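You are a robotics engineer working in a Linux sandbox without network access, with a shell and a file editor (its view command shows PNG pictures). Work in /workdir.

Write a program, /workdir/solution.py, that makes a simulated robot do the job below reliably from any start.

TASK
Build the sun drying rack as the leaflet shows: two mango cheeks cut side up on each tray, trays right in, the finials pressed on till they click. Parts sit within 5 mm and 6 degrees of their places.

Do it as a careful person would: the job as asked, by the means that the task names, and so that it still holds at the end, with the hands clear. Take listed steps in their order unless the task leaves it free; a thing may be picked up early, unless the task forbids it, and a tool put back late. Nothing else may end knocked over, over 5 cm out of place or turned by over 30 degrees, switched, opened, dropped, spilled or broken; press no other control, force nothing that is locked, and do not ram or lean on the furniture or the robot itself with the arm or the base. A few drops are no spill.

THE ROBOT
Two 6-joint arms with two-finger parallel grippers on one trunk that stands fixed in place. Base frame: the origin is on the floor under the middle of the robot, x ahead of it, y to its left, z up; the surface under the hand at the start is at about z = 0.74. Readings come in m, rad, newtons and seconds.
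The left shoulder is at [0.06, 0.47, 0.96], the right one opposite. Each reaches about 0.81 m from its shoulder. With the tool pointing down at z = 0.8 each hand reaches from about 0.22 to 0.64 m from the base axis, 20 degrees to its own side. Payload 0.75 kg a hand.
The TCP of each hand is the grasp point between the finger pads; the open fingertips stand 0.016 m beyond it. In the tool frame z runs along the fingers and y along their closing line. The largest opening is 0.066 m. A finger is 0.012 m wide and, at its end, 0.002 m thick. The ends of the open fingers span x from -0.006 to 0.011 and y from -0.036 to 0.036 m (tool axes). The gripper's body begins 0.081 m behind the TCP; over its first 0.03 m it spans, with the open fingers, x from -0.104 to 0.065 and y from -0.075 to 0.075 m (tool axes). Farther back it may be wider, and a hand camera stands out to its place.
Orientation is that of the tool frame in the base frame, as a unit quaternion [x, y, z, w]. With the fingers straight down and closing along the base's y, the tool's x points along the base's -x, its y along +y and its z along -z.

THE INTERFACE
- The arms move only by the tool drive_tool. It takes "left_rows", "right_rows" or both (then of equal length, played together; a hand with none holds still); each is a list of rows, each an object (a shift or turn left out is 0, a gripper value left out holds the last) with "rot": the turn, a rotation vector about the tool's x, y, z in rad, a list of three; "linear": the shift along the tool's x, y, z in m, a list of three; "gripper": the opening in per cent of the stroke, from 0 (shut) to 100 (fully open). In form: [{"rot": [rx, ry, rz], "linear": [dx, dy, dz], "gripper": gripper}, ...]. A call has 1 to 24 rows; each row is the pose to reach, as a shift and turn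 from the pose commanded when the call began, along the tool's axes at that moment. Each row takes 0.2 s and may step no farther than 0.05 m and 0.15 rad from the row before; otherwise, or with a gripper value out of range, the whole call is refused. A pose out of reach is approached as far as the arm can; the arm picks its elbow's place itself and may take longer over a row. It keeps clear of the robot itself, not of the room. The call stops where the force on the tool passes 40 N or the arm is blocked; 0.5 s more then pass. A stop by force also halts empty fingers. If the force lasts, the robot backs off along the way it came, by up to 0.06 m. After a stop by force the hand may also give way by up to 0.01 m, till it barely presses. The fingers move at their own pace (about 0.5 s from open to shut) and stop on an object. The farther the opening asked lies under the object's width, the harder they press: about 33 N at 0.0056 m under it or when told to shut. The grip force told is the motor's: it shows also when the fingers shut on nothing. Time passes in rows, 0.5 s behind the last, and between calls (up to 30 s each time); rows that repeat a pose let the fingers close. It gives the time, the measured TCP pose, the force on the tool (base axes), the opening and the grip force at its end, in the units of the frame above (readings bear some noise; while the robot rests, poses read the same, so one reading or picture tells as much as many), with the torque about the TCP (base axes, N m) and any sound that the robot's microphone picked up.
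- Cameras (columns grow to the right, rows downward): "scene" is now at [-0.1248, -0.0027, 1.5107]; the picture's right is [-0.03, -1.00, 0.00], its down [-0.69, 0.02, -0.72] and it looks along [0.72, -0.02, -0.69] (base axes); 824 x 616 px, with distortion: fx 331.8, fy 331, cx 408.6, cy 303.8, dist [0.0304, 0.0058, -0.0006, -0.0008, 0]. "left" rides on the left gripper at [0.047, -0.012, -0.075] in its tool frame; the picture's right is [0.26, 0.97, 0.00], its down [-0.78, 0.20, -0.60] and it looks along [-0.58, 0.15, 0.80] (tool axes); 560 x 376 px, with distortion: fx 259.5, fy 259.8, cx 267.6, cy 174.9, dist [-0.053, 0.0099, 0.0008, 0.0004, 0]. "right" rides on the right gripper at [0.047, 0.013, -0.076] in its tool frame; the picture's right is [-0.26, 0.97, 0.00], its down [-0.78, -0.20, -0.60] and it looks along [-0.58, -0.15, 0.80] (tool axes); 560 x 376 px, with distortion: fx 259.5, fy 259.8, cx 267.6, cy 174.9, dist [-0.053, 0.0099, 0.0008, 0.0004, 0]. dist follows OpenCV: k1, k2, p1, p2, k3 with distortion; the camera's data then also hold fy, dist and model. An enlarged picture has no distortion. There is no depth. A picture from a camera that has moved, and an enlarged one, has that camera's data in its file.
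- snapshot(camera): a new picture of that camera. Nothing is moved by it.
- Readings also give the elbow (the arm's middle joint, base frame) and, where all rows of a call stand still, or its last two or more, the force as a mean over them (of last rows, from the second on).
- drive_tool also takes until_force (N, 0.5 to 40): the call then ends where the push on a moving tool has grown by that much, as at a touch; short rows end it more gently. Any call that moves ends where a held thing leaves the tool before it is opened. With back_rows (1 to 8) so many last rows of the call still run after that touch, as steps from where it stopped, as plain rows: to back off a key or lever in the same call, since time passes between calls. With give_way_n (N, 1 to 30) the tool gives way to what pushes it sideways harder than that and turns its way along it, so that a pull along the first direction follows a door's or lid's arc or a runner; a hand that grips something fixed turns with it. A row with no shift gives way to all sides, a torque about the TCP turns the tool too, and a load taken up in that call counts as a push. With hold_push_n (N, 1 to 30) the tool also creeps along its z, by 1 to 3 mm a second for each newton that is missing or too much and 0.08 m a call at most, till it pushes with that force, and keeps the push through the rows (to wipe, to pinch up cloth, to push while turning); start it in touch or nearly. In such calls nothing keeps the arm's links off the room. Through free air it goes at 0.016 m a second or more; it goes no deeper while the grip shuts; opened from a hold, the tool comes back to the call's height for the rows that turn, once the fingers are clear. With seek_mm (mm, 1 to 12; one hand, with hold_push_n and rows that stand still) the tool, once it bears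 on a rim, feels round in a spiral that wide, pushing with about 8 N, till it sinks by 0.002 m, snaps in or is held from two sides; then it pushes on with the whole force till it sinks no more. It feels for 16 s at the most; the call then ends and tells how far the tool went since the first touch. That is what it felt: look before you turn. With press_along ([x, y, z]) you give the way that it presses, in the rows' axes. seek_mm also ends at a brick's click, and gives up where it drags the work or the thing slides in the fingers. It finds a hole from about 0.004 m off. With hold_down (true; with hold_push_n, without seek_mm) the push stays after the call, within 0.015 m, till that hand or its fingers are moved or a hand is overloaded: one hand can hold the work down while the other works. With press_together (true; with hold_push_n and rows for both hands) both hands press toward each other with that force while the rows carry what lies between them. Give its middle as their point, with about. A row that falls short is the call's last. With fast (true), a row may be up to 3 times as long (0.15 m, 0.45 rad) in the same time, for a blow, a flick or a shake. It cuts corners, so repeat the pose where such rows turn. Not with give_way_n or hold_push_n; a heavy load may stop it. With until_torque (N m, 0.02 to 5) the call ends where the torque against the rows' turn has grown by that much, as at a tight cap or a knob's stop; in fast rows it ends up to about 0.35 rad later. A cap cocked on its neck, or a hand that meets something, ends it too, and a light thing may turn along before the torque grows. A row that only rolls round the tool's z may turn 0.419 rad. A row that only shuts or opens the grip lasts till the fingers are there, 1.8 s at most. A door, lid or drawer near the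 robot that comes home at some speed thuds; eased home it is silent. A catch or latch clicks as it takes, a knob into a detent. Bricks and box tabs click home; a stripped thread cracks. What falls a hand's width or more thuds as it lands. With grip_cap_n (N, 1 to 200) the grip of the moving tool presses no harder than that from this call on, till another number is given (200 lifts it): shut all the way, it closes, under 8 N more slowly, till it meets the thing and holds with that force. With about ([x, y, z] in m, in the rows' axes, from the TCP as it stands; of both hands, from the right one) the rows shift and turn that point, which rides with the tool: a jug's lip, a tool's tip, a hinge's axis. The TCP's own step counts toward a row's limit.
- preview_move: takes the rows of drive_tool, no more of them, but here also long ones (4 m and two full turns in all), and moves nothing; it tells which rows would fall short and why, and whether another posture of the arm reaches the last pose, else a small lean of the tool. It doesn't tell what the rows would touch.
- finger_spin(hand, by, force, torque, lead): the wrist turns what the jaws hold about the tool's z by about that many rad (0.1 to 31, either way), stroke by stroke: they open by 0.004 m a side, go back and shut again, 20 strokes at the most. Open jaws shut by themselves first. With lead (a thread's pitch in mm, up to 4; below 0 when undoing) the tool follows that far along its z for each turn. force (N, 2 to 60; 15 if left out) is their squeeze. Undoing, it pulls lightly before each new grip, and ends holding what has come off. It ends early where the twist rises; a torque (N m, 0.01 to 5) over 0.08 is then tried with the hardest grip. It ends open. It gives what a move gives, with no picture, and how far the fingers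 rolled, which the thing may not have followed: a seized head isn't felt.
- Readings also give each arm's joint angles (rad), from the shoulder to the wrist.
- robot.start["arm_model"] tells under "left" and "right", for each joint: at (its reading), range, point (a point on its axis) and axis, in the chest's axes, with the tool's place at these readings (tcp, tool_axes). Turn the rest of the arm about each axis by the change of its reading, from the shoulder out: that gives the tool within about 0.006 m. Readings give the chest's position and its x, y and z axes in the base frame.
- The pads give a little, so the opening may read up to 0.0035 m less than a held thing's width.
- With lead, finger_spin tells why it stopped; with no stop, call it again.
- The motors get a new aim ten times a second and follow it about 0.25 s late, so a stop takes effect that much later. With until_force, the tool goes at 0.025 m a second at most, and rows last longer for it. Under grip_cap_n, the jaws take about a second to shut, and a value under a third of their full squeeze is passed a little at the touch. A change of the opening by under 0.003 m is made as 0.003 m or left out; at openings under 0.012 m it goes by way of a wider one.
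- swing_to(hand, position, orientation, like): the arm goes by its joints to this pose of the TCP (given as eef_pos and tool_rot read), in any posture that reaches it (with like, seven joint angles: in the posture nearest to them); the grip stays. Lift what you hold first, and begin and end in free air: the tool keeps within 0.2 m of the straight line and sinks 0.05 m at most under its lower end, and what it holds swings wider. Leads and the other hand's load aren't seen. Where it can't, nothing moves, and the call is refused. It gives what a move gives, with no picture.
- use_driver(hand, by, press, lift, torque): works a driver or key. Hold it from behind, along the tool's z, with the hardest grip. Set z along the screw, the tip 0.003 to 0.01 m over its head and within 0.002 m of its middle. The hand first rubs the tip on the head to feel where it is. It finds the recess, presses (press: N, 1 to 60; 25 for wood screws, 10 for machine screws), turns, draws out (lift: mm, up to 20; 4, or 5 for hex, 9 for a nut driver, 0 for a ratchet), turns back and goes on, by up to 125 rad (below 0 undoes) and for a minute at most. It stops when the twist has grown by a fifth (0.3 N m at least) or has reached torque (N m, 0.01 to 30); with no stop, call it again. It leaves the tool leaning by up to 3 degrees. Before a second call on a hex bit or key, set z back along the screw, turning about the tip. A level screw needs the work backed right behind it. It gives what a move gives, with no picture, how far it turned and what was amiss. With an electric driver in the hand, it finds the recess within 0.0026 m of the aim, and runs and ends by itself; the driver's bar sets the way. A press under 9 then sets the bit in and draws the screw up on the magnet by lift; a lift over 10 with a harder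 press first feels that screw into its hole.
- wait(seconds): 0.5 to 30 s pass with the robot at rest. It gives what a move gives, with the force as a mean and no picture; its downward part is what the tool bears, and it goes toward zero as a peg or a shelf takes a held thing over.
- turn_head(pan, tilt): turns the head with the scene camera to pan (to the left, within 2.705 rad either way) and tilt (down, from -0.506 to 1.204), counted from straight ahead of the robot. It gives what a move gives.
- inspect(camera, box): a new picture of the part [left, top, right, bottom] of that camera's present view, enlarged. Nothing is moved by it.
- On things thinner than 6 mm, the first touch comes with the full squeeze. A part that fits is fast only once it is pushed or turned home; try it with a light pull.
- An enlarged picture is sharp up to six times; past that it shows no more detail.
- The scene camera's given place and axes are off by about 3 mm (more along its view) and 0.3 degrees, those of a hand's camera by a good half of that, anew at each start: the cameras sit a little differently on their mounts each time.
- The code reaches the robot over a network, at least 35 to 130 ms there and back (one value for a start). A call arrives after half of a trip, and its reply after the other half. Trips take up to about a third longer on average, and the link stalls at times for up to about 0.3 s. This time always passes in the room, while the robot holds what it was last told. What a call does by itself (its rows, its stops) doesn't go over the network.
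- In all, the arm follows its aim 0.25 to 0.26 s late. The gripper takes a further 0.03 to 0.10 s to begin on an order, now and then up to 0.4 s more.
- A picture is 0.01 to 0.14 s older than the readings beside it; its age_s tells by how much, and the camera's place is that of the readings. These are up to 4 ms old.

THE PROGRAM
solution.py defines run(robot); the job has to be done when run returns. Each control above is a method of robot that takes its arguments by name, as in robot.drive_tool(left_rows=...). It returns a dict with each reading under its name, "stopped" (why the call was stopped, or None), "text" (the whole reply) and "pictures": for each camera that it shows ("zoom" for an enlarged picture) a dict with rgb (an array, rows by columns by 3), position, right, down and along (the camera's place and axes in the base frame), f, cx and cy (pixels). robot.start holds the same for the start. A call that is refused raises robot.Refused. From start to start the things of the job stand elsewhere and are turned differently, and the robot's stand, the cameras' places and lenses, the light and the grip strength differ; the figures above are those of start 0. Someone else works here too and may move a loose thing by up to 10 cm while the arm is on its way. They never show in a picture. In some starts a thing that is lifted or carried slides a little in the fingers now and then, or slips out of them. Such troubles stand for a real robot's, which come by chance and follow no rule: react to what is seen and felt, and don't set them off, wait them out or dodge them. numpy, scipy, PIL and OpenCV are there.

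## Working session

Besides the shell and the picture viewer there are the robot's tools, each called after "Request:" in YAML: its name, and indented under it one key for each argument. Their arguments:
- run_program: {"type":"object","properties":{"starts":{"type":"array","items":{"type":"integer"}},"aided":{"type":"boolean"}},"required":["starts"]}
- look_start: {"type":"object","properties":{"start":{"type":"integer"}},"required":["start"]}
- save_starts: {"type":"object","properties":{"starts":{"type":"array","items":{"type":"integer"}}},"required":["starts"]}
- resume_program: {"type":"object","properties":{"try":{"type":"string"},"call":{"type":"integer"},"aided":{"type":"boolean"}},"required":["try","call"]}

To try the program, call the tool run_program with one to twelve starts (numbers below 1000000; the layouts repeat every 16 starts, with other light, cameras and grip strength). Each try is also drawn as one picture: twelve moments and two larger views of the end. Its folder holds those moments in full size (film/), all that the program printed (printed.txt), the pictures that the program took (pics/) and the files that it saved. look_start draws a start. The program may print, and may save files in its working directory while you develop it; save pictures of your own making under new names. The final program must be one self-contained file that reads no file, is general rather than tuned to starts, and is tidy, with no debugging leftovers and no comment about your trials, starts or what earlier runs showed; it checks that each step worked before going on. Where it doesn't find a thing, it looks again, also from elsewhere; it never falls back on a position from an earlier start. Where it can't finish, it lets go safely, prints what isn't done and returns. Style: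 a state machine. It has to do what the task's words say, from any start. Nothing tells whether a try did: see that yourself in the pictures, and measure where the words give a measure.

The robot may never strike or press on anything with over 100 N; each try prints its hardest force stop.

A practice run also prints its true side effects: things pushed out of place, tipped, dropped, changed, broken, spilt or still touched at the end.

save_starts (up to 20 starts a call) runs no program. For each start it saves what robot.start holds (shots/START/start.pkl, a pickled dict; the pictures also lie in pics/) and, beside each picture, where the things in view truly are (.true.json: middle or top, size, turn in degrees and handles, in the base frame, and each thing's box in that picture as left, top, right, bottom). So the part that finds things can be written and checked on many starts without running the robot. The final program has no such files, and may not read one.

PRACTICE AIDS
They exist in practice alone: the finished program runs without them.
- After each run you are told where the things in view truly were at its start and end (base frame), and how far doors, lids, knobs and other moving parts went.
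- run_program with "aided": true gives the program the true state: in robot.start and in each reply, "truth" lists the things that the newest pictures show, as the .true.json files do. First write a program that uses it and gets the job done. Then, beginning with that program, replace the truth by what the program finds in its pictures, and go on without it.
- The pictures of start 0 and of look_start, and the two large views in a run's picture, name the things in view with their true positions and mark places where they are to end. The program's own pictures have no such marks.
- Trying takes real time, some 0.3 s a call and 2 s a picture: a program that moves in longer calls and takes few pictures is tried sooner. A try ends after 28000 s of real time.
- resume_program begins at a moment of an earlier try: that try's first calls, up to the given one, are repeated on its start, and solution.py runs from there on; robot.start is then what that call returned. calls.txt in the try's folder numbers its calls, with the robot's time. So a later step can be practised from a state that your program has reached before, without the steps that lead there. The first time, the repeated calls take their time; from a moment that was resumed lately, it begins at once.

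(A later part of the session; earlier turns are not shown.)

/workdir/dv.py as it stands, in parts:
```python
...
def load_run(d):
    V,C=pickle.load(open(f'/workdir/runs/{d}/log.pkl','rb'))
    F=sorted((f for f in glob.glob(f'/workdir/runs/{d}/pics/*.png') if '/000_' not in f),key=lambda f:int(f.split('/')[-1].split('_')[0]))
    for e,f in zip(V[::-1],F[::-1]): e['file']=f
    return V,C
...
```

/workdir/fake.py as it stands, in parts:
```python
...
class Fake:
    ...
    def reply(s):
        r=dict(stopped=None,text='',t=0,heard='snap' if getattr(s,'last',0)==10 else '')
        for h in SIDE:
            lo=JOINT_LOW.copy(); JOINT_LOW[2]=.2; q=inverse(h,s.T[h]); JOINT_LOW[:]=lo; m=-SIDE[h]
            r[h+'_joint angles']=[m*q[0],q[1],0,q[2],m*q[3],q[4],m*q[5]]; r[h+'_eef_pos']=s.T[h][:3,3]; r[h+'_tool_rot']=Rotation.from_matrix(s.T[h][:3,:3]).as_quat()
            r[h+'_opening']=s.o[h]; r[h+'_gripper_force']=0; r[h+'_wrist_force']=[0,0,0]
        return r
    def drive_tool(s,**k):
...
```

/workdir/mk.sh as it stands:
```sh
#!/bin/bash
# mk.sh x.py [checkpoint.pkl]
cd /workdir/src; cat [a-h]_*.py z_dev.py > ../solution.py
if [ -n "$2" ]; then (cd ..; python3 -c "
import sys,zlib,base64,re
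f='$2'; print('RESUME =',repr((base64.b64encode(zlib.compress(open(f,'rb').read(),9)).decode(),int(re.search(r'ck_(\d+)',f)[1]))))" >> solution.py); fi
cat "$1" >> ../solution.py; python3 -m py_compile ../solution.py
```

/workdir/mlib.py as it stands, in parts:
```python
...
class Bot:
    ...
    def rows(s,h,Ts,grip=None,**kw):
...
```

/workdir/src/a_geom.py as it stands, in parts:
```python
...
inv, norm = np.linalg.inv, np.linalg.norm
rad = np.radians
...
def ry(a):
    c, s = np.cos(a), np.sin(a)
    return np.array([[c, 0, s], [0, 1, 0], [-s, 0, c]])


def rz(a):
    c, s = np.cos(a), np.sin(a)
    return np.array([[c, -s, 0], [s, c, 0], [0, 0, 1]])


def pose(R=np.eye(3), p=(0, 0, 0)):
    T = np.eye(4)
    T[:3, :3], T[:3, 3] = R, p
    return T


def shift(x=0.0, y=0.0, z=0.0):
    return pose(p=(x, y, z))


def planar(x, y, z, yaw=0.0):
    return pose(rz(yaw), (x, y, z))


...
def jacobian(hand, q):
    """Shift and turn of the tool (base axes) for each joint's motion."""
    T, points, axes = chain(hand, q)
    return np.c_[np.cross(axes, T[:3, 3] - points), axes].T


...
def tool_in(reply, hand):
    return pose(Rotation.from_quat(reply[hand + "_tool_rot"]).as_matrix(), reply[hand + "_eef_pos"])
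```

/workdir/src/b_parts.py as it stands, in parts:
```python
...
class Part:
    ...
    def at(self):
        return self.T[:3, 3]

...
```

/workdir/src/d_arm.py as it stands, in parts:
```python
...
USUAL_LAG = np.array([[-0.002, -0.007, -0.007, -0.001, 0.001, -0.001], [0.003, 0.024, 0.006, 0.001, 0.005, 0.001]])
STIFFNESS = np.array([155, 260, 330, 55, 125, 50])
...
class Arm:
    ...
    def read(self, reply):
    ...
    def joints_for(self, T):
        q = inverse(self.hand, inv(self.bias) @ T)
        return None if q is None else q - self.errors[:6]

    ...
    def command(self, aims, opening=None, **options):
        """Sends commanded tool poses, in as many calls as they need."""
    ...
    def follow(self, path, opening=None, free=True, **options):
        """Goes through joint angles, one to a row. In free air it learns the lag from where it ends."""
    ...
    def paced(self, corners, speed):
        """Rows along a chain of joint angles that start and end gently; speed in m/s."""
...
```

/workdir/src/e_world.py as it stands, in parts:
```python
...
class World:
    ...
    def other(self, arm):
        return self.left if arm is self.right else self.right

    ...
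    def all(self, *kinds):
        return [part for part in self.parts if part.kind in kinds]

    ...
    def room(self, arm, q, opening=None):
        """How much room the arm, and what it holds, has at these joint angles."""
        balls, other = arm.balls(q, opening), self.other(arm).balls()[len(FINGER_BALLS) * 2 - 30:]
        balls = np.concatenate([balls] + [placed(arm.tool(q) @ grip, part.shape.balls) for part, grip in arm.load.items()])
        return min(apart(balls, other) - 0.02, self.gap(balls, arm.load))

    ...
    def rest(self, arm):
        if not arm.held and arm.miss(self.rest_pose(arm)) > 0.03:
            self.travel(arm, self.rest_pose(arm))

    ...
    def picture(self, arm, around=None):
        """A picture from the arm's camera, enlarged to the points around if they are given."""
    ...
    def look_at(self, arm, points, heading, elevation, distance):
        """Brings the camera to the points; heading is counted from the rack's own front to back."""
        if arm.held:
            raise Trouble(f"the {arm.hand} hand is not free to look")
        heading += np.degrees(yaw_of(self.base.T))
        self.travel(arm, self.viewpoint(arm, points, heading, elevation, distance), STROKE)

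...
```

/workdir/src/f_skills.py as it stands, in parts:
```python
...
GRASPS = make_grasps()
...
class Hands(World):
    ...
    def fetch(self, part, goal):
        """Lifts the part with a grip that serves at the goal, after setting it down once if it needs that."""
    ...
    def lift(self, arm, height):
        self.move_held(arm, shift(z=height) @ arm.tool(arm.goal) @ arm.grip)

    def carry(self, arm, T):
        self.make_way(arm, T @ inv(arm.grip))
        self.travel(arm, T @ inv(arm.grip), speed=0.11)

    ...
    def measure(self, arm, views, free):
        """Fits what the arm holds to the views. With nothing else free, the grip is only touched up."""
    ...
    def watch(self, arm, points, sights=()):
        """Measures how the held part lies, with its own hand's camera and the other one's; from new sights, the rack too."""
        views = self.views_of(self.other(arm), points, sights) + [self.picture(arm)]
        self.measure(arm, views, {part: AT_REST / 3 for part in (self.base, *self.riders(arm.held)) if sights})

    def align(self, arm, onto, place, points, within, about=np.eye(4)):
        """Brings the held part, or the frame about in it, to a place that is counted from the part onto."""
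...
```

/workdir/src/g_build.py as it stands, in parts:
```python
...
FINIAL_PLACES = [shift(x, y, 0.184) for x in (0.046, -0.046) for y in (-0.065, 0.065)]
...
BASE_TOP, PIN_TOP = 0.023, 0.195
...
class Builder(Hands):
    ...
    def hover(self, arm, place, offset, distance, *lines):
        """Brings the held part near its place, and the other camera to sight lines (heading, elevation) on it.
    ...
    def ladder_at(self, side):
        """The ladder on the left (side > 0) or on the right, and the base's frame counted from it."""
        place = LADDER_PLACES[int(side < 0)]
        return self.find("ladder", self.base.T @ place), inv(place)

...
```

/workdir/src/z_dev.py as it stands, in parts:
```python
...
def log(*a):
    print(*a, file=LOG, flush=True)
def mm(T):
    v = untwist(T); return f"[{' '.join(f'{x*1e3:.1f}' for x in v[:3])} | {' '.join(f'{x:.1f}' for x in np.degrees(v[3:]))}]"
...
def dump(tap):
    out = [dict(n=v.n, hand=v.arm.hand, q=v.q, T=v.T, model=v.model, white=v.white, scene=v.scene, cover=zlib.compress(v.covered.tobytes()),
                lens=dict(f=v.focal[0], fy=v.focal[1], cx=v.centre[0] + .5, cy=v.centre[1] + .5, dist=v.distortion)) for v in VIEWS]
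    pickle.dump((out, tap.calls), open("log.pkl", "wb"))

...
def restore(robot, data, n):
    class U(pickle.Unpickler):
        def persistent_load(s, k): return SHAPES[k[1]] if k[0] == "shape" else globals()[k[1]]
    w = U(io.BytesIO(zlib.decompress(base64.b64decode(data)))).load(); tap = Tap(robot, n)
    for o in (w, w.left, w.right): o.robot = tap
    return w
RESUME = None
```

```bash
cd /workdir && grep -v "^   fits\|^  bare" runs/024_start5/log.txt | cut -c1-200 | sed -n 1,170p
```

```text
== checkpoint 715 set_finial t 939.3 0
pick finial right grasp [-5.8 -3.4 23.0 | -35.2 131.2 14.6]
  recheck 717 finial 30 0.97 [-1.3 -0.4 -0.0 | -0.0 0.0 0.0]
  at grasp [-1.3 -0.1 0.2 | 0.1 -0.2 -0.2]
  closed 0.0191 28.3 [-3.5 -0.4 0.3 | 0.0 -0.7 -0.1]
  measure 726 37 0.76 moved [1.0 -0.6 1.2 | -1.8 -0.5 -0.1] bias [-0.5 1.1 0.1 | -0.0 -0.2 -0.1] base [0.2 1.2 -0.0 | 0.0 -0.0 -0.5]
  measure 732 37 0.86 moved [-0.8 0.6 0.6 | -0.8 -0.2 0.1] bias [-0.3 -0.0 0.7 | 0.0 -0.3 0.1]
  align [-0.6 1.3 1.7 | -0.7 -0.3 0.2] ['[-1.5 65.9 10.4 | 0.2 -0.1 0.2]', '[-1.8 -64.2 10.8 | -0.4 -0.0 -180.0]']
  measure 736 36 0.83 moved [-0.2 -0.2 -0.1 | -0.1 0.0 -0.0] bias [-0.6 0.1 1.1 | -0.1 -0.3 0.0]
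  align [-0.3 0.0 -0.3 | 0.1 0.2 -0.0] ['[-1.5 65.9 10.4 | 0.2 -0.1 0.2]', '[-1.8 -64.2 10.8 | -0.4 -0.0 -180.0]']
  measure 739 37 0.73 moved [0.1 0.2 0.2 | 0.1 -0.1 0.0] bias [-0.8 -0.3 0.3 | 0.1 -0.3 0.0]
  entered [0.6 -0.1 -8.6 | 0.2 -0.1 -0.0] [3.6, 2.8, 5.9]
  confirm 743 finial 57 0.8 [-0.2 0.6 1.7 | -0.0 -0.0 0.0]
== checkpoint 743 press_finial t 969.0 38
  recheck 745 finial 18 0.83 [1.6 1.1 0.0 | 0.0 -0.0 -0.1]
press right [49.8 -60.9 217.9 | -42.8 103.5 30.0]
  pressed 16 False [0.9 -0.6 -0.4 | 0.2 -0.2 0.2] [3.1, 1.2, 2.6]
   # 750 981.0 ['heard: snap']
  pressed 24 True [2.8 -1.8 -0.9 | 0.4 -0.1 0.9] [-0.3, -0.4, 6.1]
== checkpoint 751 set_finial t 982.4 66
pick finial left grasp [-8.1 -2.2 22.1 | -16.5 125.1 8.4]
  recheck 753 finial 31 0.93 [0.2 0.1 -0.0 | -0.0 0.0 0.0]
  at grasp [1.2 0.0 0.4 | 0.3 0.1 0.1]
  closed 0.0187 27.7 [0.8 0.9 1.3 | 0.1 0.2 0.3]
  measure 761 17 0.97 moved [0.3 0.1 1.8 | 0.1 -0.4 0.0] bias [0.7 -0.4 1.7 | -0.1 0.1 0.0]
  lowered [-0.3 1.7 0.6 | 0.1 -0.2 0.4] [-2.8, 2.6, 4.9]
  recheck 769 finial 31 0.97 [-0.1 -0.4 0.0 | 0.0 -0.0 -0.0]
  put [-0.4 1.3 -0.0 | -0.1 0.1 0.4]
pick finial left grasp [-7.3 7.3 20.3 | 44.4 107.2 -28.8]
  recheck 771 finial 24 0.88 [-0.0 -0.1 -0.0 | 0.0 0.0 -0.0]
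  at grasp [0.9 -1.2 -0.1 | 0.3 -0.2 -0.0]
  closed 0.0191 28.1 [-0.1 -1.4 0.3 | 0.1 -0.2 -0.0]
  measure 780 22 0.86 moved [-0.6 -0.0 4.0 | 5.0 5.1 -0.1] bias [2.3 0.0 1.2 | -0.1 -0.4 0.2] base [0.1 -1.5 -0.0 | 0.0 -0.0 -1.8]
  measure 784 30 0.87 moved [-1.4 -2.3 -0.1 | -1.3 -1.3 -0.7] bias [2.5 2.4 -0.2 | -0.0 0.6 0.0]
  align [-1.4 -1.4 0.4 | -1.5 -1.2 -0.7] ['[-1.6 65.8 10.4 | 0.1 -0.1 0.1]', '[-1.8 -64.2 10.8 | 0.4 0.4 180.0]']
  measure 790 28 0.8 moved [-0.0 0.2 -0.7 | 0.2 0.2 0.0] bias [1.7 2.3 0.1 | -0.1 0.0 0.2]
  align [-1.3 -0.5 -0.8 | 0.4 -0.0 -0.3] ['[-1.5 65.9 10.4 | -0.0 -0.1 0.1]', '[-1.8 -64.2 10.8 | 0.4 0.4 180.0]']
  measure 796 30 0.79 moved [0.0 0.1 0.4 | -0.1 -0.1 0.0] bias [2.3 1.9 -0.1 | -0.1 -0.0 0.1]
  align [0.7 0.2 2.3 | -0.3 -0.3 0.2] ['[-1.6 65.8 10.4 | 0.1 -0.1 0.1]', '[-1.8 -64.2 10.8 | 0.4 0.4 180.0]']
  measure 802 30 0.87 moved [0.3 1.1 -0.5 | 0.3 0.4 0.2] bias [1.5 1.2 0.3 | -0.1 -0.1 0.1]
  align [0.4 0.3 3.9 | 0.0 0.3 0.3] ['[-1.6 65.9 10.4 | -0.1 -0.1 0.1]', '[-1.8 -64.2 10.8 | 0.4 0.5 180.0]']
  measure 808 29 0.83 moved [-0.2 0.1 0.1 | -0.0 0.0 -0.0] bias [1.1 1.4 1.1 | -0.1 0.4 0.3]
  align [-0.6 -0.3 -1.7 | 0.2 0.4 -0.2] ['[-1.5 65.9 10.4 | -0.2 -0.1 0.1]', '[-1.8 -64.2 10.8 | 0.4 0.5 180.0]']
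  measure 811 27 0.82 moved [-0.4 -1.2 0.9 | -0.4 -0.6 -0.3] bias [2.7 2.2 0.1 | -0.1 0.3 0.4]
  entered [0.2 0.1 -1.0 | -1.0 -1.0 -0.3] [1.2, 0.1, 4.4]
  measure 815 29 0.81 moved [0.2 -0.0 -1.4 | 0.1 0.1 0.0] bias [1.3 1.6 -0.5 | 0.1 -0.0 -0.1]
  align [0.3 0.2 -0.9 | -0.0 -0.0 0.0] ['[-1.5 65.8 10.4 | 0.3 -0.1 0.1]', '[-1.7 -64.2 10.8 | 0.4 0.5 180.0]']
  measure 818 25 0.8 moved [-0.1 0.3 1.3 | -0.3 -0.3 0.0] bias [2.3 1.4 0.4 | -0.1 0.5 0.1]
  entered [0.3 -0.5 -1.3 | -0.8 -0.4 0.1] [0.9, 0.7, 3.8]
  measure 825 27 0.89 moved [0.4 -0.1 -0.9 | 0.0 0.0 0.0] bias [1.2 1.5 0.2 | -0.2 0.7 0.1]
  align [0.4 0.5 -3.4 | 0.7 0.4 0.2] ['[-1.4 65.9 10.4 | 0.2 -0.1 0.1]', '[-1.7 -64.2 10.8 | 0.4 0.5 180.0]']
  measure 831 30 0.84 moved [0.2 0.6 -0.1 | -0.3 0.1 0.1] bias [1.2 1.0 0.4 | -0.3 0.1 0.1]
  align [-0.3 0.9 -1.1 | -0.2 0.0 -0.0] ['[-1.2 65.9 10.4 | 0.1 -0.1 0.1]', '[-1.7 -64.2 10.8 | 0.4 0.5 180.0]']
  measure 837 30 0.91 moved [0.0 0.0 -0.2 | 0.0 -0.0 0.0] bias [0.9 1.0 0.6 | -0.3 0.1 0.2]
  align [0.1 -0.3 -2.2 | 0.1 0.0 0.1] ['[-1.1 65.9 10.4 | -0.0 -0.1 0.1]', '[-1.7 -64.2 10.8 | 0.4 0.5 180.0]']
  measure 843 30 0.93 moved [0.2 0.5 1.0 | 0.5 0.8 0.1] bias [1.8 0.5 1.0 | -0.4 -0.0 0.0]
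  align [0.7 0.9 0.8 | 0.4 0.8 0.2] ['[-1.1 65.9 10.4 | 0.0 -0.1 0.1]', '[-1.7 -64.2 10.8 | 0.4 0.5 180.0]']
  measure 849 31 0.87 moved [-0.1 -0.1 0.4 | -0.1 -0.1 -0.0] bias [2.2 0.8 1.2 | -0.5 0.1 0.4]
  align [0.1 0.4 1.0 | -0.2 -0.0 0.1] ['[-1.0 65.9 10.4 | 0.0 -0.1 0.1]', '[-1.7 -64.2 10.8 | 0.4 0.5 180.0]']
  measure 852 29 0.81 moved [-0.1 0.1 -0.7 | 0.0 0.0 0.0] bias [1.3 0.5 1.1 | -0.2 0.5 0.4]
  entered [-0.6 0.0 -8.4 | -0.1 0.0 -0.1] [-1.9, 1.9, 3.6]
  confirm 856 finial 46 0.85 [-0.9 0.6 1.5 | 0.0 0.0 0.0]
== checkpoint 856 press_finial t 1088.4 215
  recheck 858 finial 27 0.82 [-1.9 0.7 0.0 | -0.0 0.0 0.0]
press left [46.2 64.6 217.8 | 28.7 107.2 -20.1]
   # 861 1098.0 ['heard: snap']
  pressed 16 True [-0.2 -0.9 -1.1 | 0.5 -0.1 0.1] [-5.0, 7.5, 5.5]
== checkpoint 862 set_finial t 1099.3 233
pick finial right grasp [-4.1 -4.1 23.5 | -54.3 131.0 19.7]
  recheck 865 finial 24 1.0 [0.6 -0.7 -0.0 | 0.0 0.0 -0.1]
  at grasp [-0.7 0.3 0.1 | -0.2 -0.1 -0.1]
  closed 0.0187 28.3 [-2.0 -0.8 0.7 | 0.1 -0.4 0.3]
  measure 873 33 0.82 moved [0.9 -0.7 1.2 | -0.5 -0.3 -0.0] bias [-0.5 1.0 0.1 | -0.2 0.3 -0.0] base [-0.3 -0.4 -0.0 | 0.0 -0.0 -0.8]
  measure 879 32 0.85 moved [-1.8 -0.6 1.2 | 1.7 1.6 0.1] bias [-0.7 0.5 0.5 | -0.0 0.2 -0.2]
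  align [-2.4 -1.2 2.7 | 1.9 1.2 0.0] ['[-1.0 65.9 10.4 | 0.2 -0.1 0.1]', '[-1.3 -64.3 10.8 | -0.4 -0.3 -179.8]']
  measure 885 30 0.96 moved [-0.0 -0.2 0.1 | 0.1 -0.1 -0.0] bias [-0.8 0.5 1.0 | -0.1 0.1 0.0]
  align [-1.7 -0.6 0.5 | 0.2 -0.2 -0.1] ['[-1.0 65.9 10.4 | 0.2 -0.1 0.1]', '[-1.1 -64.3 10.8 | -0.4 -0.3 -179.8]']
  measure 891 30 0.97 moved [0.2 -0.0 0.2 | 0.2 -0.2 -0.0] bias [-0.6 0.7 1.1 | -0.1 0.1 0.0]
  align [0.6 0.4 -0.6 | 0.1 -0.0 -0.1] ['[-1.0 65.9 10.4 | 0.2 -0.1 0.1]', '[-1.0 -64.4 10.8 | -0.4 -0.3 -179.7]']
  measure 894 31 0.75 moved [-0.2 -1.2 -0.7 | 0.7 0.3 -0.0] bias [-2.0 1.6 0.6 | 0.2 0.1 -0.0]
  entered [1.3 1.3 -1.9 | 1.5 -0.2 -0.3] [-0.6, -1.1, 8.4]
  measure 901 29 0.95 moved [-0.1 1.8 0.4 | 0.6 1.3 0.1] bias [-0.7 0.2 0.9 | -0.1 0.1 -0.1]
  align [0.8 1.6 -0.3 | 0.7 1.4 -0.1] ['[-1.0 65.8 10.4 | 0.2 -0.1 0.1]', '[-1.2 -64.7 10.8 | -0.4 -0.5 -179.6]']
  measure 907 32 0.94 moved [0.1 -0.1 -0.3 | 0.1 -0.1 0.0] bias [-0.9 0.3 0.8 | -0.1 0.1 -0.1]
  align [-1.2 1.8 -1.0 | 0.1 -0.2 0.2] ['[-1.0 65.9 10.4 | 0.2 -0.1 0.1]', '[-1.2 -64.7 10.8 | -0.4 -0.4 -179.6]']
  measure 913 32 0.9 moved [0.1 -0.0 -0.2 | -0.0 0.0 -0.0] bias [-0.9 0.4 0.5 | -0.0 0.1 -0.1]
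  align [-1.0 -0.4 -2.1 | -0.3 0.2 0.0] ['[-1.0 65.8 10.4 | 0.2 -0.1 0.1]', '[-1.2 -64.7 10.8 | -0.4 -0.5 -179.5]']
  measure 919 32 0.82 moved [-0.1 0.3 -0.0 | 0.1 0.0 0.0] bias [-0.7 -0.2 0.4 | 0.1 0.0 -0.1]
  align [0.0 -0.1 -2.4 | 0.0 -0.1 -0.0] ['[-1.0 65.8 10.4 | 0.3 -0.1 0.1]', '[-1.2 -64.7 10.8 | -0.4 -0.4 -179.5]']
  measure 923 31 0.9 moved [0.0 0.1 0.2 | 0.1 0.0 0.0] bias [-0.7 -0.1 0.7 | -0.1 0.1 -0.0]
  align [-0.3 0.5 -0.2 | 0.1 0.2 0.1] ['[-1.0 65.8 10.4 | 0.2 -0.1 0.1]', '[-1.2 -64.7 10.8 | -0.4 -0.5 -179.5]']
  measure 926 32 0.83 moved [-0.0 -0.1 -0.2 | 0.0 -0.0 0.0] bias [-1.0 0.0 0.3 | 0.0 0.1 -0.0]
  entered [0.9 0.9 -2.6 | 0.4 -0.2 -0.0] [-1.1, -0.1, 4.5]
  measure 933 32 0.8 moved [-0.3 -0.4 -0.2 | 0.4 2.4 0.0] bias [-1.2 0.1 0.6 | -0.0 -0.0 -0.0]
  align [1.6 0.0 2.7 | 0.9 1.8 -0.2] ['[-1.0 65.8 10.4 | 0.3 -0.1 0.1]', '[-1.1 -64.8 10.8 | -0.4 -0.5 -179.4]']
  measure 938 32 0.87 moved [0.1 0.1 -0.0 | 0.1 -0.0 0.0] bias [-1.1 0.2 0.7 | -0.1 -0.0 0.1]
  align [0.0 0.0 -0.1 | 0.3 -0.4 -0.1] ['[-1.0 65.8 10.4 | 0.2 -0.1 0.1]', '[-1.1 -64.8 10.8 | -0.4 -0.6 -179.4]']
  measure 941 32 0.86 moved [0.3 -1.2 0.3 | 0.9 -1.7 0.1] bias [-1.7 1.4 0.7 | 0.1 0.1 -0.0]
  entered [1.0 1.6 -2.5 | 1.4 -2.3 0.2] [3.3, 1.9, 9.9]
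  measure 948 32 0.95 moved [-0.5 1.9 0.0 | -0.9 1.0 0.0] bias [-0.7 -0.3 0.6 | 0.0 0.1 -0.1]
  align [-1.4 2.2 -0.3 | -1.0 1.0 0.0] ['[-1.0 65.8 10.4 | 0.2 -0.1 0.1]', '[-0.8 -65.0 10.8 | -0.4 -0.7 -179.4]']
  measure 954 32 0.95 moved [0.2 -0.2 -0.0 | -0.1 -0.0 -0.0] bias [-0.7 0.1 0.4 | -0.1 0.1 -0.0]
  align [-0.4 -0.1 -1.2 | -0.2 0.1 -0.1] ['[-1.0 65.8 10.4 | 0.3 -0.1 0.1]', '[-0.7 -65.0 10.8 | -0.4 -0.7 -179.4]']
  measure 960 33 0.87 moved [0.1 0.2 0.0 | 0.0 0.0 0.0] bias [-0.4 -0.1 0.3 | -0.0 0.1 -0.0]
  align [1.5 -0.7 -0.8 | 0.0 -0.2 0.0] ['[-1.0 65.8 10.4 | 0.3 -0.1 0.1]', '[-0.6 -64.9 10.8 | -0.4 -0.7 -179.4]']
  measure 966 31 0.9 moved [0.1 -0.0 0.8 | 0.0 -0.0 -0.0] bias [0.1 0.1 1.0 | -0.1 0.1 0.1]
  align [-0.3 -0.5 0.0 | -0.1 0.2 -0.2] ['[-1.0 65.8 10.4 | 0.3 -0.1 0.1]', '[-0.6 -64.9 10.8 | -0.4 -0.7 -179.4]']
  measure 969 32 0.81 moved [-0.2 -0.7 -0.3 | -0.2 0.0 -0.0] bias [-0.9 0.7 0.7 | -0.0 0.1 0.1]
  entered [1.3 2.7 -0.6 | 0.6 -0.5 0.2] [2.7, 2.2, 7.4]
TROUBLE 970 the finial does not go into its place
== checkpoint 970 recover t 1190.7 366
== checkpoint 971 check_rack t 1192.5 368
  rack 976 [-0.6 0.2 -0.0 | 0.0 -0.0 -0.2] [('ladder', 293, 0.82, '[-0.4 66.1 10.3 | 0.4 -0.2 0.3]'), ('ladder', 109, 0.83, '[-0.3 -64.5 10.3 | -0.1 -0.5 -179.6]'), ('roof', 243, 0.8, '[-0.7 0.8 174.7
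== checkpoint 976 put_back t 1201.7 380
Traceback (most recent call last):
  File "solution.py", line 1948, in run
    w.run()
    ~~~~~^^
  File "solution.py", line 1882, in run
    action(*arguments)
    ~~~~~~^^^^^^^^^^^^
  File "solution.py", line 1446, in put_back
    spots = [arm.origin] * (tilt_of(arm.origin) < 0.05 and arm.origin[2, 3] < MAT_Z + 0.003)
            ~~~~~~~~~~~~~^~~~~~~~~~~~~~~~~~~~~~~~~~~~~~~~~~~~~~~~~~~~~~~~~~~~~~~~~~~~~~~~~~~
TypeError: can't multiply sequence by non-int of type 'numpy.bool'
```

```bash
cd /workdir && cat > t24.py <<'EOF'
from dv import *
def trace(d,a,b):
    V,C=load_run(d); last={}
    for n,name,kw,r in C:
        if name=='drive_tool':
            h='left' if 'left_rows' in kw else 'right'; rows=kw[h+'_rows']; T=tool_in(r,h)
            if a<=n<=b and h in last:
                cmd=last[h][:3,:3]@np.array(rows[-1]['linear'])*1e3
                print(n,h,len(rows),'cmd',cmd.round(1),'got',((T[:3,3]-last[h][:3,3])*1e3).round(1),'z',round(T[2,3]*1e3,1),'F',r[h+'_wrist_force'],'open',r[h+'_opening'],r.get('heard') or '')
            last[h]=T
        elif a<=n<=b: print(n,name,kw.get('camera'))
if __name__=='__main__': trace(sys.argv[1],int(sys.argv[2]),int(sys.argv[3]))
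EOF
python3 t24.py 024_start5 781 852 | grep -v snapshot; python3 t24.py 024_start5 886 941| grep -v snapshot
```

```text
781 left 17 cmd [ -4.5  -1.7 -15. ] got [ -3.1  -3.5 -11.8] z 955.4 F [2.0, -0.8, 1.6] open 0.0191 
782 left 1 cmd [ 0.   0.3 -0.9] got [-0.1  0.2 -1.3] z 954.1 F [1.5, -1.0, 1.4] open 0.0191 
783 inspect right
785 left 7 cmd [ 1.4 -2.8  1.3] got [ 2.9  1.6 -3.2] z 950.9 F [-9.7, 4.6, 4.8] open 0.0191 
786 left 1 cmd [-0.4  0.3 39.4] got [-0.2 -0.2  5.9] z 956.8 F [4.1, -1.5, -5.0] open 0.0191 
787 left 1 cmd [-1.6  1.4 -8.7] got [ 0.  -0.2  1.1] z 957.9 F [7.4, -4.0, -5.7] open 0.0191 
788 left 1 cmd [ -0.9   0.6 -36.2] got [-1.8 -0.2 -3.4] z 954.5 F [1.8, -0.3, 2.5] open 0.0191 
789 inspect right
791 left 2 cmd [ 1.4  2.  36.4] got [ 0.7  0.4 -1.6] z 952.9 F [11.5, -5.7, -6.2] open 0.0191 
792 left 1 cmd [2.6 0.4 7. ] got [2.  1.3 3.1] z 956.0 F [-1.1, -0.8, -4.6] open 0.0191 
793 left 1 cmd [-2.1 -2.3 -0.4] got [ 0.7 -0.4  3.3] z 959.3 F [3.1, -1.6, -5.1] open 0.0191 
794 left 1 cmd [-2.1  0.3 -6.7] got [-1.6 -0.9 -2.1] z 957.2 F [8.2, -4.5, -5.9] open 0.0191 
795 inspect right
797 left 2 cmd [ -0.5  -1.2 -32.9] got [-0.7 -0.3 -7.4] z 949.8 F [-10.3, 5.1, 4.7] open 0.0191 
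798 left 1 cmd [-0.   1.7 32.3] got [-0.6 -0.8  0.7] z 950.5 F [8.6, -4.2, -5.9] open 0.0191 
799 left 1 cmd [2.1 2.5 2.8] got [0.7 0.6 0.8] z 951.3 F [5.3, -3.1, -5.5] open 0.0191 
800 left 1 cmd [ 0.1 -0.   2.8] got [0.6 0.4 7.3] z 958.6 F [11.1, -5.5, -6.8] open 0.0191 
801 inspect right
803 left 3 cmd [-0.6 -0.3 -2.7] got [-0.3 -0.2  1.5] z 960.1 F [7.5, -3.1, -4.4] open 0.0191 
804 left 1 cmd [ -1.4   0.6 -37.4] got [ 0.5  0.7 -5.8] z 954.3 F [1.0, 0.8, 2.7] open 0.0191 
805 left 1 cmd [-1.3 -3.4  5.6] got [-0.9 -0.8 -1.1] z 953.2 F [-9.0, 3.7, 5.3] open 0.0191 
806 left 1 cmd [-0.4  0.2 33.5] got [-0.6 -0.4 -0.1] z 953.1 F [-1.5, -0.6, -4.0] open 0.0191 
807 inspect right
809 left 7 cmd [ -1.9   2.8 -47.8] got [ 0.8 -0.2 -3.2] z 949.9 F [1.2, 0.1, 4.4] open 0.0191 
810 inspect right
812 left 3 cmd [ 0.  -0.6 48.2] got [-0.5  0.1  1.9] z 951.8 F [0.5, -1.1, -4.5] open 0.0191 
813 left 4 cmd [ -0.5  -0.1 -32.7] got [1.3 0.4 2.6] z 954.4 F [-10.0, 5.6, 3.8] open 0.0191 
814 inspect right
816 left 6 cmd [ -1.3   0.9 -14.8] got [-0.5 -1.6 -4.3] z 950.1 F [0.9, 0.7, 3.8] open 0.0191 
817 inspect right
819 left 3 cmd [ 0.4 -0.  49.6] got [ 0.2 -0.9  5.9] z 956.0 F [6.8, -3.7, -4.9] open 0.0191 
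820 left 3 cmd [ -0.8   1.4 -37.7] got [0.8 1.2 0.7] z 956.7 F [-1.4, 0.3, 2.0] open 0.0191 
821 left 1 cmd [-0.8  0.6 -3.5] got [-1.4  0.  -4.7] z 952.0 F [3.2, -1.1, 1.0] open 0.0191 
822 left 1 cmd [2.1 1.3 3.4] got [0.6 0.7 0. ] z 952.0 F [-12.1, 4.8, 4.8] open 0.0191 
823 left 1 cmd [0.6 0.  1.8] got [ 0.4  0.8 -0.2] z 951.8 F [-9.6, 4.2, 4.3] open 0.0191 
824 inspect right
826 left 2 cmd [-0.6  1.  35.8] got [ 0.3 -0.3  8. ] z 959.8 F [11.6, -4.4, -6.3] open 0.0191 
827 left 1 cmd [ -2.1  -0.  -37.7] got [-0.7  1.2 -4.8] z 955.0 F [-3.1, 1.4, 2.3] open 0.0191 
828 left 1 cmd [-0.8 -2.2  1.1] got [ 0.2  0.4 -1.1] z 953.9 F [-9.1, 4.6, 3.1] open 0.0191 
829 left 1 cmd [-0.1 -0.7 -0.2] got [-0.7 -0.9 -0.1] z 953.8 F [-9.3, 2.9, 4.2] open 0.0191 
830 inspect right
832 left 2 cmd [ 0.1 -0.7  0.4] got [ 1.  -0.9 -0.3] z 953.5 F [-10.4, 4.8, 3.4] open 0.0191 
833 left 1 cmd [-1.   1.  34.9] got [-1.4 -0.4  3.8] z 957.3 F [13.2, -5.3, -6.5] open 0.0191 
834 left 1 cmd [  0.    0.1 -32.7] got [-0.5 -1.1  1.5] z 958.8 F [-2.3, 1.0, 3.2] open 0.0191 
835 left 1 cmd [ 0.4  0.4 -2.5] got [ 1.5  1.3 -5.8] z 953.0 F [-11.0, 5.3, 3.5] open 0.0191 
836 inspect right
838 left 2 cmd [ 0.   1.4 18.1] got [-0.3 -0.4 -0.3] z 952.7 F [5.2, -2.1, -3.6] open 0.0191 
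839 left 1 cmd [ 0.8  1.1 15.2] got [-0.6 -0.5  1.8] z 954.5 F [5.1, -1.9, -6.2] open 0.0191 
840 left 1 cmd [0.6 0.8 0.9] got [0.3 0.3 0.4] z 954.9 F [5.6, -2.4, -5.2] open 0.0191 
841 left 1 cmd [0.2 0.4 0.8] got [1.2 1.1 0.9] z 955.8 F [8.5, -4.4, -5.7] open 0.0191 
842 inspect right
844 left 4 cmd [-0.6 -0.6 -0.7] got [0.3 0.  3.4] z 959.2 F [9.8, -5.2, -6.8] open 0.0191 
845 left 1 cmd [ -3.4  -1.6 -38.9] got [-1.1  0.9 -5. ] z 954.2 F [0.9, 0.6, 2.6] open 0.0191 
846 left 1 cmd [ 0.5 -1.3  2.6] got [-0.3 -0.8 -4.4] z 949.8 F [-10.6, 4.5, 4.8] open 0.0191 
847 left 1 cmd [-0.3 -0.2 38.3] got [-0.4 -0.8  4.9] z 954.7 F [7.1, -2.4, -6.8] open 0.0191 
848 inspect right
850 left 6 cmd [ -2.    2.2 -50.4] got [ -0.3  -0.9 -11.4] z 943.3 F [-1.9, 1.9, 3.6] open 0.0191 
851 inspect right
886 right 2 cmd [  2.8   1.2 -18.3] got [0.4 0.3 2.2] z 967.1 F [-8.8, -5.0, 0.1] open 0.0187 
887 right 1 cmd [ 0.6  0.3 -2.9] got [ 1.   0.6 -3.3] z 963.8 F [-10.8, -7.8, -2.2] open 0.0187 
888 right 1 cmd [ 0.2 -0.   0.7] got [ 0.5  0.6 -0.4] z 963.4 F [-11.8, -6.9, -2.0] open 0.0187 
889 right 1 cmd [-0.6 -0.6 25.3] got [ 0.6 -0.4  0.6] z 964.0 F [-1.0, -0.8, -5.9] open 0.0187 
890 inspect left
892 right 5 cmd [ -3.8  -1.9 -40.8] got [ 0.3  2.1 -3.9] z 960.1 F [-0.6, -1.1, 8.4] open 0.0187 
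893 inspect left
895 right 3 cmd [ 1.1  0.4 40.9] got [-1.4 -1.7  3.2] z 963.3 F [-0.9, 0.8, -6.0] open 0.0187 
896 right 2 cmd [ -0.3   0.9 -23.9] got [ 0.6 -0.4  1.8] z 965.1 F [-12.2, -6.6, -2.3] open 0.0187 
897 right 1 cmd [-0.3  0.6 -0.5] got [ 0.6  0.1 -0.4] z 964.7 F [-11.4, -7.4, -2.3] open 0.0187 
898 right 1 cmd [-0.5  0.5  0.5] got [-0.2  0.5 -0.3] z 964.4 F [-11.7, -7.5, -2.0] open 0.0187 
899 right 1 cmd [-0.4  0.1  0.4] got [0.1 0.2 0.2] z 964.6 F [-8.0, -5.2, -1.8] open 0.0187 
900 inspect left
902 right 3 cmd [-3.1 -3.2 18.7] got [-0.1 -2.1  0.8] z 965.4 F [12.4, 7.0, 0.0] open 0.0187 
903 right 1 cmd [-0.5  0.6  0.1] got [-0.1  0.2  0. ] z 965.4 F [13.2, 6.7, 0.2] open 0.0187 
904 right 1 cmd [-0.4  0.3 -0.3] got [-1.4  0.6 -0.1] z 965.3 F [13.6, 8.4, 0.8] open 0.0187 
905 right 1 cmd [ -0.1  -0.5 -25.3] got [-0.9  1.6 -1.3] z 964.0 F [-0.7, -0.9, 2.3] open 0.0187 
906 inspect left
908 right 2 cmd [3.3 0.5 6.9] got [ 1.1 -0.7  0.7] z 964.7 F [-10.7, -6.9, -1.3] open 0.0187 
909 right 1 cmd [ 1.1 -1.9  0.1] got [0.6 0.1 1.5] z 966.2 F [-5.5, -3.3, 0.0] open 0.0187 
910 right 1 cmd [-3.2 -2.6 -7. ] got [-1.3 -1.3 -2.9] z 963.3 F [-1.7, 0.6, 2.2] open 0.0187 
911 right 1 cmd [0.4 0.  0.7] got [-0.3 -0.2 -0.4] z 962.9 F [-2.7, -0.3, 1.2] open 0.0187 
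912 inspect left
914 right 2 cmd [0.7 0.9 6.3] got [ 0.4 -0.2 -0.3] z 962.6 F [-1.3, 0.0, -0.2] open 0.0187 
915 right 1 cmd [2.5 1.5 5.3] got [0.8 0.2 1.5] z 964.1 F [-8.7, -4.7, -2.2] open 0.0187 
916 right 1 cmd [-1.3  2.1  0. ] got [0.7 0.  1.2] z 965.3 F [-8.9, -6.6, -3.0] open 0.0187 
917 right 1 cmd [-3.3 -1.3 -6.2] got [-0.9  0.2 -2.8] z 962.5 F [5.9, 2.6, 1.5] open 0.0187 
918 inspect left
920 right 2 cmd [ 0.7 -0.6  3.1] got [-1.2 -0.1 -1. ] z 961.5 F [-3.3, -1.7, -1.0] open 0.0187 
921 right 1 cmd [2.3 1.1 5.1] got [1.  0.6 2.8] z 964.3 F [-8.2, -4.8, -2.8] open 0.0187 
922 inspect left
924 right 5 cmd [ -2.4  -0.8 -21.4] got [ 1.   0.5 -5. ] z 959.3 F [-1.1, -0.1, 4.5] open 0.0187 
925 inspect left
927 right 3 cmd [ 1.1  0.4 39. ] got [-0.2 -0.6  5.2] z 964.5 F [0.1, -1.2, -4.3] open 0.0187 
928 right 2 cmd [ 0.1 -0.2 -0.2] got [0.  0.8 2.7] z 967.2 F [3.7, 2.9, -2.4] open 0.0187 
929 right 1 cmd [ 1.4 -3.1 -0.7] got [ 0.  -2.  -0.7] z 966.5 F [-1.8, -0.4, -5.6] open 0.0187 
930 right 1 cmd [-0.8  2.8  0.2] got [0.4 0.5 1. ] z 967.5 F [2.2, 1.0, -2.3] open 0.0187 
931 right 1 cmd [-2.2 -0.9 -4.4] got [1.  0.5 0. ] z 967.5 F [12.2, 6.9, 0.0] open 0.0187 
932 inspect left
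934 right 3 cmd [-1.2  0.1  0.4] got [-1.4 -0.1 -0.9] z 966.6 F [13.1, 7.1, -0.6] open 0.0187 
935 right 1 cmd [-0.1 -0.  -0.7] got [-0.3  0.2 -0.4] z 966.2 F [12.1, 7.5, -0.5] open 0.0187 
936 right 1 cmd [-0.1 -0.  -0.7] got [-0.5 -0.2 -1.8] z 964.4 F [6.6, 3.3, -2.8] open 0.0187 
937 inspect left
939 right 5 cmd [ -0.9  -0.3 -35.4] got [ 0.7  2.8 -5.4] z 959.0 F [3.3, 1.9, 9.9] open 0.0187 
940 inspect left
```

```bash
cd /workdir && cat src/x6.py src/x7.py; ls runs; grep -l "hold_push\|pushes\|creep" runs/*/log.txt runs/*/calls.txt 2>/dev/null
```

```text
def run(robot):
    w = restore(robot, *RESUME); tap = w.robot
    K = np.array([60, 260, 330, 45, 115, 45])
    out = []
    try:
        for arm, target, yaw, lean, spin in ((w.right, (.55, -.15, 0), 0, 55, 0), (w.right, (.42, -.1, 0), 70, 40, 40), (w.left, (.52, .1, 0), -10, 50, 0)):
            w.rest(w.other(arm)); h = arm.hand
            f = Part("finial", planar(*target[:2], MAT_Z))
            for spot in w.free_places(f, 360, np.array(target), margin=0.025):
                T = pose(fingers(yaw, lean, spin), spot[:3, 3] + [0, 0, .006]) @ shift(z=-0.016)
                q = arm.joints_for(T)
                if q is not None and w.room(arm, q, 0, w.all("mat")) > 0.0: break
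            w.travel(arm, shift(z=0.025) @ T, 0)
            arm.slide(shift(z=-0.004) @ T, 0.02, free=False)
            c0 = inverse(h, arm.aim); q0 = arm.q
            J = jacobian(h, q0)
            log("spot", mm(T), q0)
            for F in ((0,0,0), (0,0,6), (0,0,12), (0,0,18), (0,0,24), (5,0,24), (-5,0,24), (0,5,24), (0,-5,24), (0,0,24), (0,0,12), (0,0,0)):
                c = c0 - J.T @ [*F, 0, 0, 0] / K
                arm.command([forward(h, c)] * 3)
                r = arm.reply; W = np.r_[r[h + "_mean force"] if h + "_mean force" in r else r[h + "_wrist_force"], r[h + "_torque"]]
                out.append((h, c, arm.q, W))
                log(F, ((c - arm.q) * 1e3).round(), W, (jacobian(h, arm.q).T @ W).round(2), mm(shift(*-forward(h, q0)[:3, 3]) @ forward(h, arm.q) @ pose(forward(h, q0)[:3, :3].T)))
            arm.slide(shift(z=0.03) @ T, 0.05)
    except Exception as e:
        print("ended by", repr(e)); log(traceback.format_exc())
    pickle.dump(out, open("push.pkl", "wb")); dump(tap)
def press(self, point, force):
    w = W[0]
    q = self.goal - self.expected_lag(self.goal)
    yields = jacobian(self.hand, self.q).T @ np.r_[-EZ, np.cross(point - self.tool()[:3, 3], -EZ)] / STIFFNESS
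    T0, f0, q0 = self.tool(), self.reply[self.hand + "_wrist_force"], self.q
    self.command([forward(self.hand, q + share * force * yields) for share in (0.2, 0.4, 0.6, 0.8, 1, 1, 1)])
    qa = q + force * yields
    tau = (qa - self.q) * STIFFNESS
    log("  peak", force, self.hand, "f0", f0, "f", self.reply[self.hand + "_wrist_force"], self.reply[self.hand + "_torque"], "moved", ((self.tool()[:3, 3] - T0[:3, 3]) * 1e3).round(1), "tau", tau.round(2), "want", (force * yields * STIFFNESS).round(2), self.opening, self.robot.n)
    w.picture(w.other(self), corners(self.held) + 0.01 * RING); w.picture(self)
    self.command([forward(self.hand, q + share * force * yields) for share in (0.6, 0.3, 0)])
Arm.press = press
W = []
def run(robot):
    w = restore(robot, *RESUME); tap = w.robot; W.append(w)
    for k, v in dict(trouble=None, lost=[], clicked=set(), rack_in_doubt=False, rack_checked=False).items(): vars(w).setdefault(k, v)
    for a in (w.left, w.right): vars(a).setdefault("snapped", False); vars(a).setdefault("grasp", GRASPS["finial"][0])
    for place in FINIAL_PLACES:
        try: w.press_finial(place)
        except Trouble as e: log("TROUBLE", e)
    dump(tap)
002_start12
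003_start12
004_start12
005_start12
005_start3
005_start8
006_start14
006_start5
007_start5
008_start12
009_start12
009_start5
010_start12
011_start12
012_start12
013_start12
014_start12
015_start12
015_start5
016_start12
016_start5
017_start12
018_start12
019_start12
020_start5
021_start5
022_start5
023_start5
024_start5
```

```bash
cd /workdir && cat > src/x8.py <<'EOF'
def run(robot):
    w = restore(robot, *RESUME); tap = w.robot
    for k, v in dict(trouble=None, lost=[], clicked=set(), rack_in_doubt=False, rack_checked=False).items(): vars(w).setdefault(k, v)
    for a in (w.left, w.right): vars(a).setdefault("snapped", False); vars(a).setdefault("grasp", GRASPS["finial"][0])
    try:
        place = FINIAL_PLACES[2]; side = -1
        finial = max(w.all("finial"), key=lambda part: part.at[2] + 0.1 * side * part.at[1])
        arm = w.fetch(finial, w.base.T @ place); eye = w.other(arm); h = arm.hand
        T0 = planar(0.40, -0.10, 0.98) @ pose(finial.T[:3, :3])
        w.carry(arm, T0)
        best = None
        for yaw in range(0, 360, 10):
            for s in range(0, 360, 10):
                T = pose(rz(rad(yaw)) @ ry(rad(-95)) @ rz(rad(s)), T0[:3, 3])
                q = arm.joints_for(T @ inv(arm.grip))
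                if q is not None and -T[1, 2] > 0.75 and w.room(arm, q) > 0.02:
                    c = np.abs(q - arm.q).sum()
                    if best is None or c < best[0]: best = c, q, T
        q0 = arm.goal
        arm.follow(arm.paced([q0, best[1]], 0.1))
        ax = finial.T[:3, 2]; hd = np.degrees(np.arctan2(ax[1], ax[0]))
        pts = finial.at + 0.012 * np.r_[np.eye(3), -np.eye(3)]
        for dh, el in ((0, 8), (25, 25)):
            w.look_at(eye, pts, hd + dh, el, 0.13); w.measure(arm, [w.picture(eye, pts)], {})
        w.rest(eye)
        arm.follow(arm.paced([best[1], q0], 0.1))
        points = w.hover(arm, place, shift(z=0.023), 0.20, (75, 20))
        ladder, frame = w.ladder_at(side)
        top = frame @ shift(z=PIN_TOP - place[2, 3]) @ place
        for off in ((2, 0), (0, 2), (-2, 0), (0, -2), (2, 2), (-2, -2)):
            w.align(arm, ladder, shift(off[0] / 1e3, off[1] / 1e3, 0.003) @ top, points, 0.002)
            log("TRIAL", off, mm(inv(ladder.T @ top) @ finial.T))
            r = tap.drive_tool(**{h + "_rows": [{}] * 2}, hold_push_n=4, seek_mm=4, press_along=(-arm.aim[2, :3]).tolist())
            t0 = arm.reply["t"]; arm.read(r)
            log("  seek", r["t"] - t0, r["stopped"], r[h + "_wrist_force"], r.get("heard"))
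            w.watch(arm, points)
            log("  RESULT", mm(inv(ladder.T @ top) @ finial.T))
            W = np.r_[r[h + "_wrist_force"], r[h + "_torque"]]
            log("  offset guess", (jacobian(h, arm.q).T @ W / STIFFNESS * 1e3).round(1))
            arm.aim, arm.goal, arm.heading = tool_in(r, h), arm.q, np.zeros(6)
            arm.command([arm.aim]); log("  still", arm.reply[h + "_wrist_force"], mm(inv(ladder.T @ top) @ finial.T))
            w.lift(arm, 0.020); log("  lifted 20", arm.reply[h + "_wrist_force"], mm(inv(ladder.T @ top) @ finial.T))
            T = tool_in(arm.reply, h)
            r = tap.swing_to(hand=h, position=T[:3, 3].tolist(), orientation=Rotation.from_matrix(T[:3, :3]).as_quat().tolist())
            arm.read(r); arm.aim, arm.goal, arm.heading = T, arm.q, np.zeros(6); arm.lag, arm.drift = USUAL_LAG.copy(), np.zeros(6)
            log("  swung", r["text"][:100], r[h + "_wrist_force"], mm(inv(ladder.T @ top) @ finial.T))
    except Exception as e:
        print("ended by", repr(e)); log(traceback.format_exc())
    dump(tap)
EOF
./mk.sh x8.py runs/020_start5/ck_0715_press_finial.pkl; ls runs/020_start5/ck_07*
```

```text
runs/020_start5/ck_0715_press_finial.pkl
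runs/020_start5/ck_0726_finial.pkl
runs/020_start5/ck_0766_press_finial.pkl
runs/020_start5/ck_0766_recover.pkl
runs/020_start5/ck_0777_finial.pkl
```

Request:
resume_program:
  try: "runs/020_start5"
  call: 715

```text
start 5: the program ran to its end; ended at 1051 s after 67 calls; force stops 0; side effects: rack finial2 is still touched; picture: runs/025_start5/film.png
truly, at the start (base frame, m): ladder side middle [0.625, -0.207, 0.842], turned -90.0 degrees; ladder side middle [0.625, -0.272, 0.842], turned -90.0 degrees; cane tray middle [0.623, 0.118, 0.757], turned -90.0 degrees; mango cheek middle [0.391, -0.181, 0.759], turned 55.0 degrees; mango cheek middle [0.497, -0.232, 0.759], turned -5.0 degrees; cane tray middle [0.623, 0.283, 0.757], turned -90.0 degrees; mango cheek middle [0.422, -0.337, 0.759], turned 5.0 degrees; mango cheek middle [0.497, -0.337, 0.759], turned 0.0 degrees; cane tray middle [0.461, 0.283, 0.757], turned -90.0 degrees; mango cheek middle [0.411, -0.435, 0.759], turned -25.0 degrees; mango cheek middle [0.497, -0.442, 0.759], turned 5.0 degrees; net roof middle [0.662, -0.411, 0.763], turned -157.0 degrees; red finial middle [0.411, 0.166, 0.758], turned -117.0 degrees; red finial middle [0.485, 0.158, 0.758], turned -90.0 degrees; red finial middle [0.447, -0.009, 0.758], turned -87.0 degrees; red finial middle [0.514, 0.065, 0.758], turned -87.0 degrees
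truly, at the end (base frame, m): ladder side middle [0.621, -0.007, 0.85], turned -90.0 degrees; ladder side middle [0.62, -0.127, 0.85], turned 90.0 degrees; cane tray middle [0.603, -0.067, 0.795], turned -90.0 degrees; cane tray middle [0.602, -0.067, 0.887], turned -91.0 degrees; mango cheek middle [0.619, -0.041, 0.847], turned 90.0 degrees; cane tray middle [0.602, -0.067, 0.841], turned -91.0 degrees; mango cheek middle [0.618, -0.039, 0.893], turned -91.0 degrees; mango cheek middle [0.618, -0.093, 0.893], turned 89.0 degrees; net roof middle [0.62, -0.067, 0.937], turned -90.0 degrees; red finial middle [0.411, 0.166, 0.758], turned -117.0 degrees; red finial middle [0.485, 0.158, 0.758], turned -90.0 degrees; red finial middle [0.571, -0.13, 0.958], turned -88.0 degrees; red finial middle [0.514, 0.065, 0.758], turned -87.0 degrees; rack plinth middle [0.62, -0.067, 0.76], turned -90.0 degrees; rack work board middle [0.54, -0.067, 0.752], turned -90.0 degrees; sun drying rack leaflet middle [0.845, -0.035, 0.873], turned -86.0 degrees
ended by Trouble('the finial is not seen in the fingers')
```

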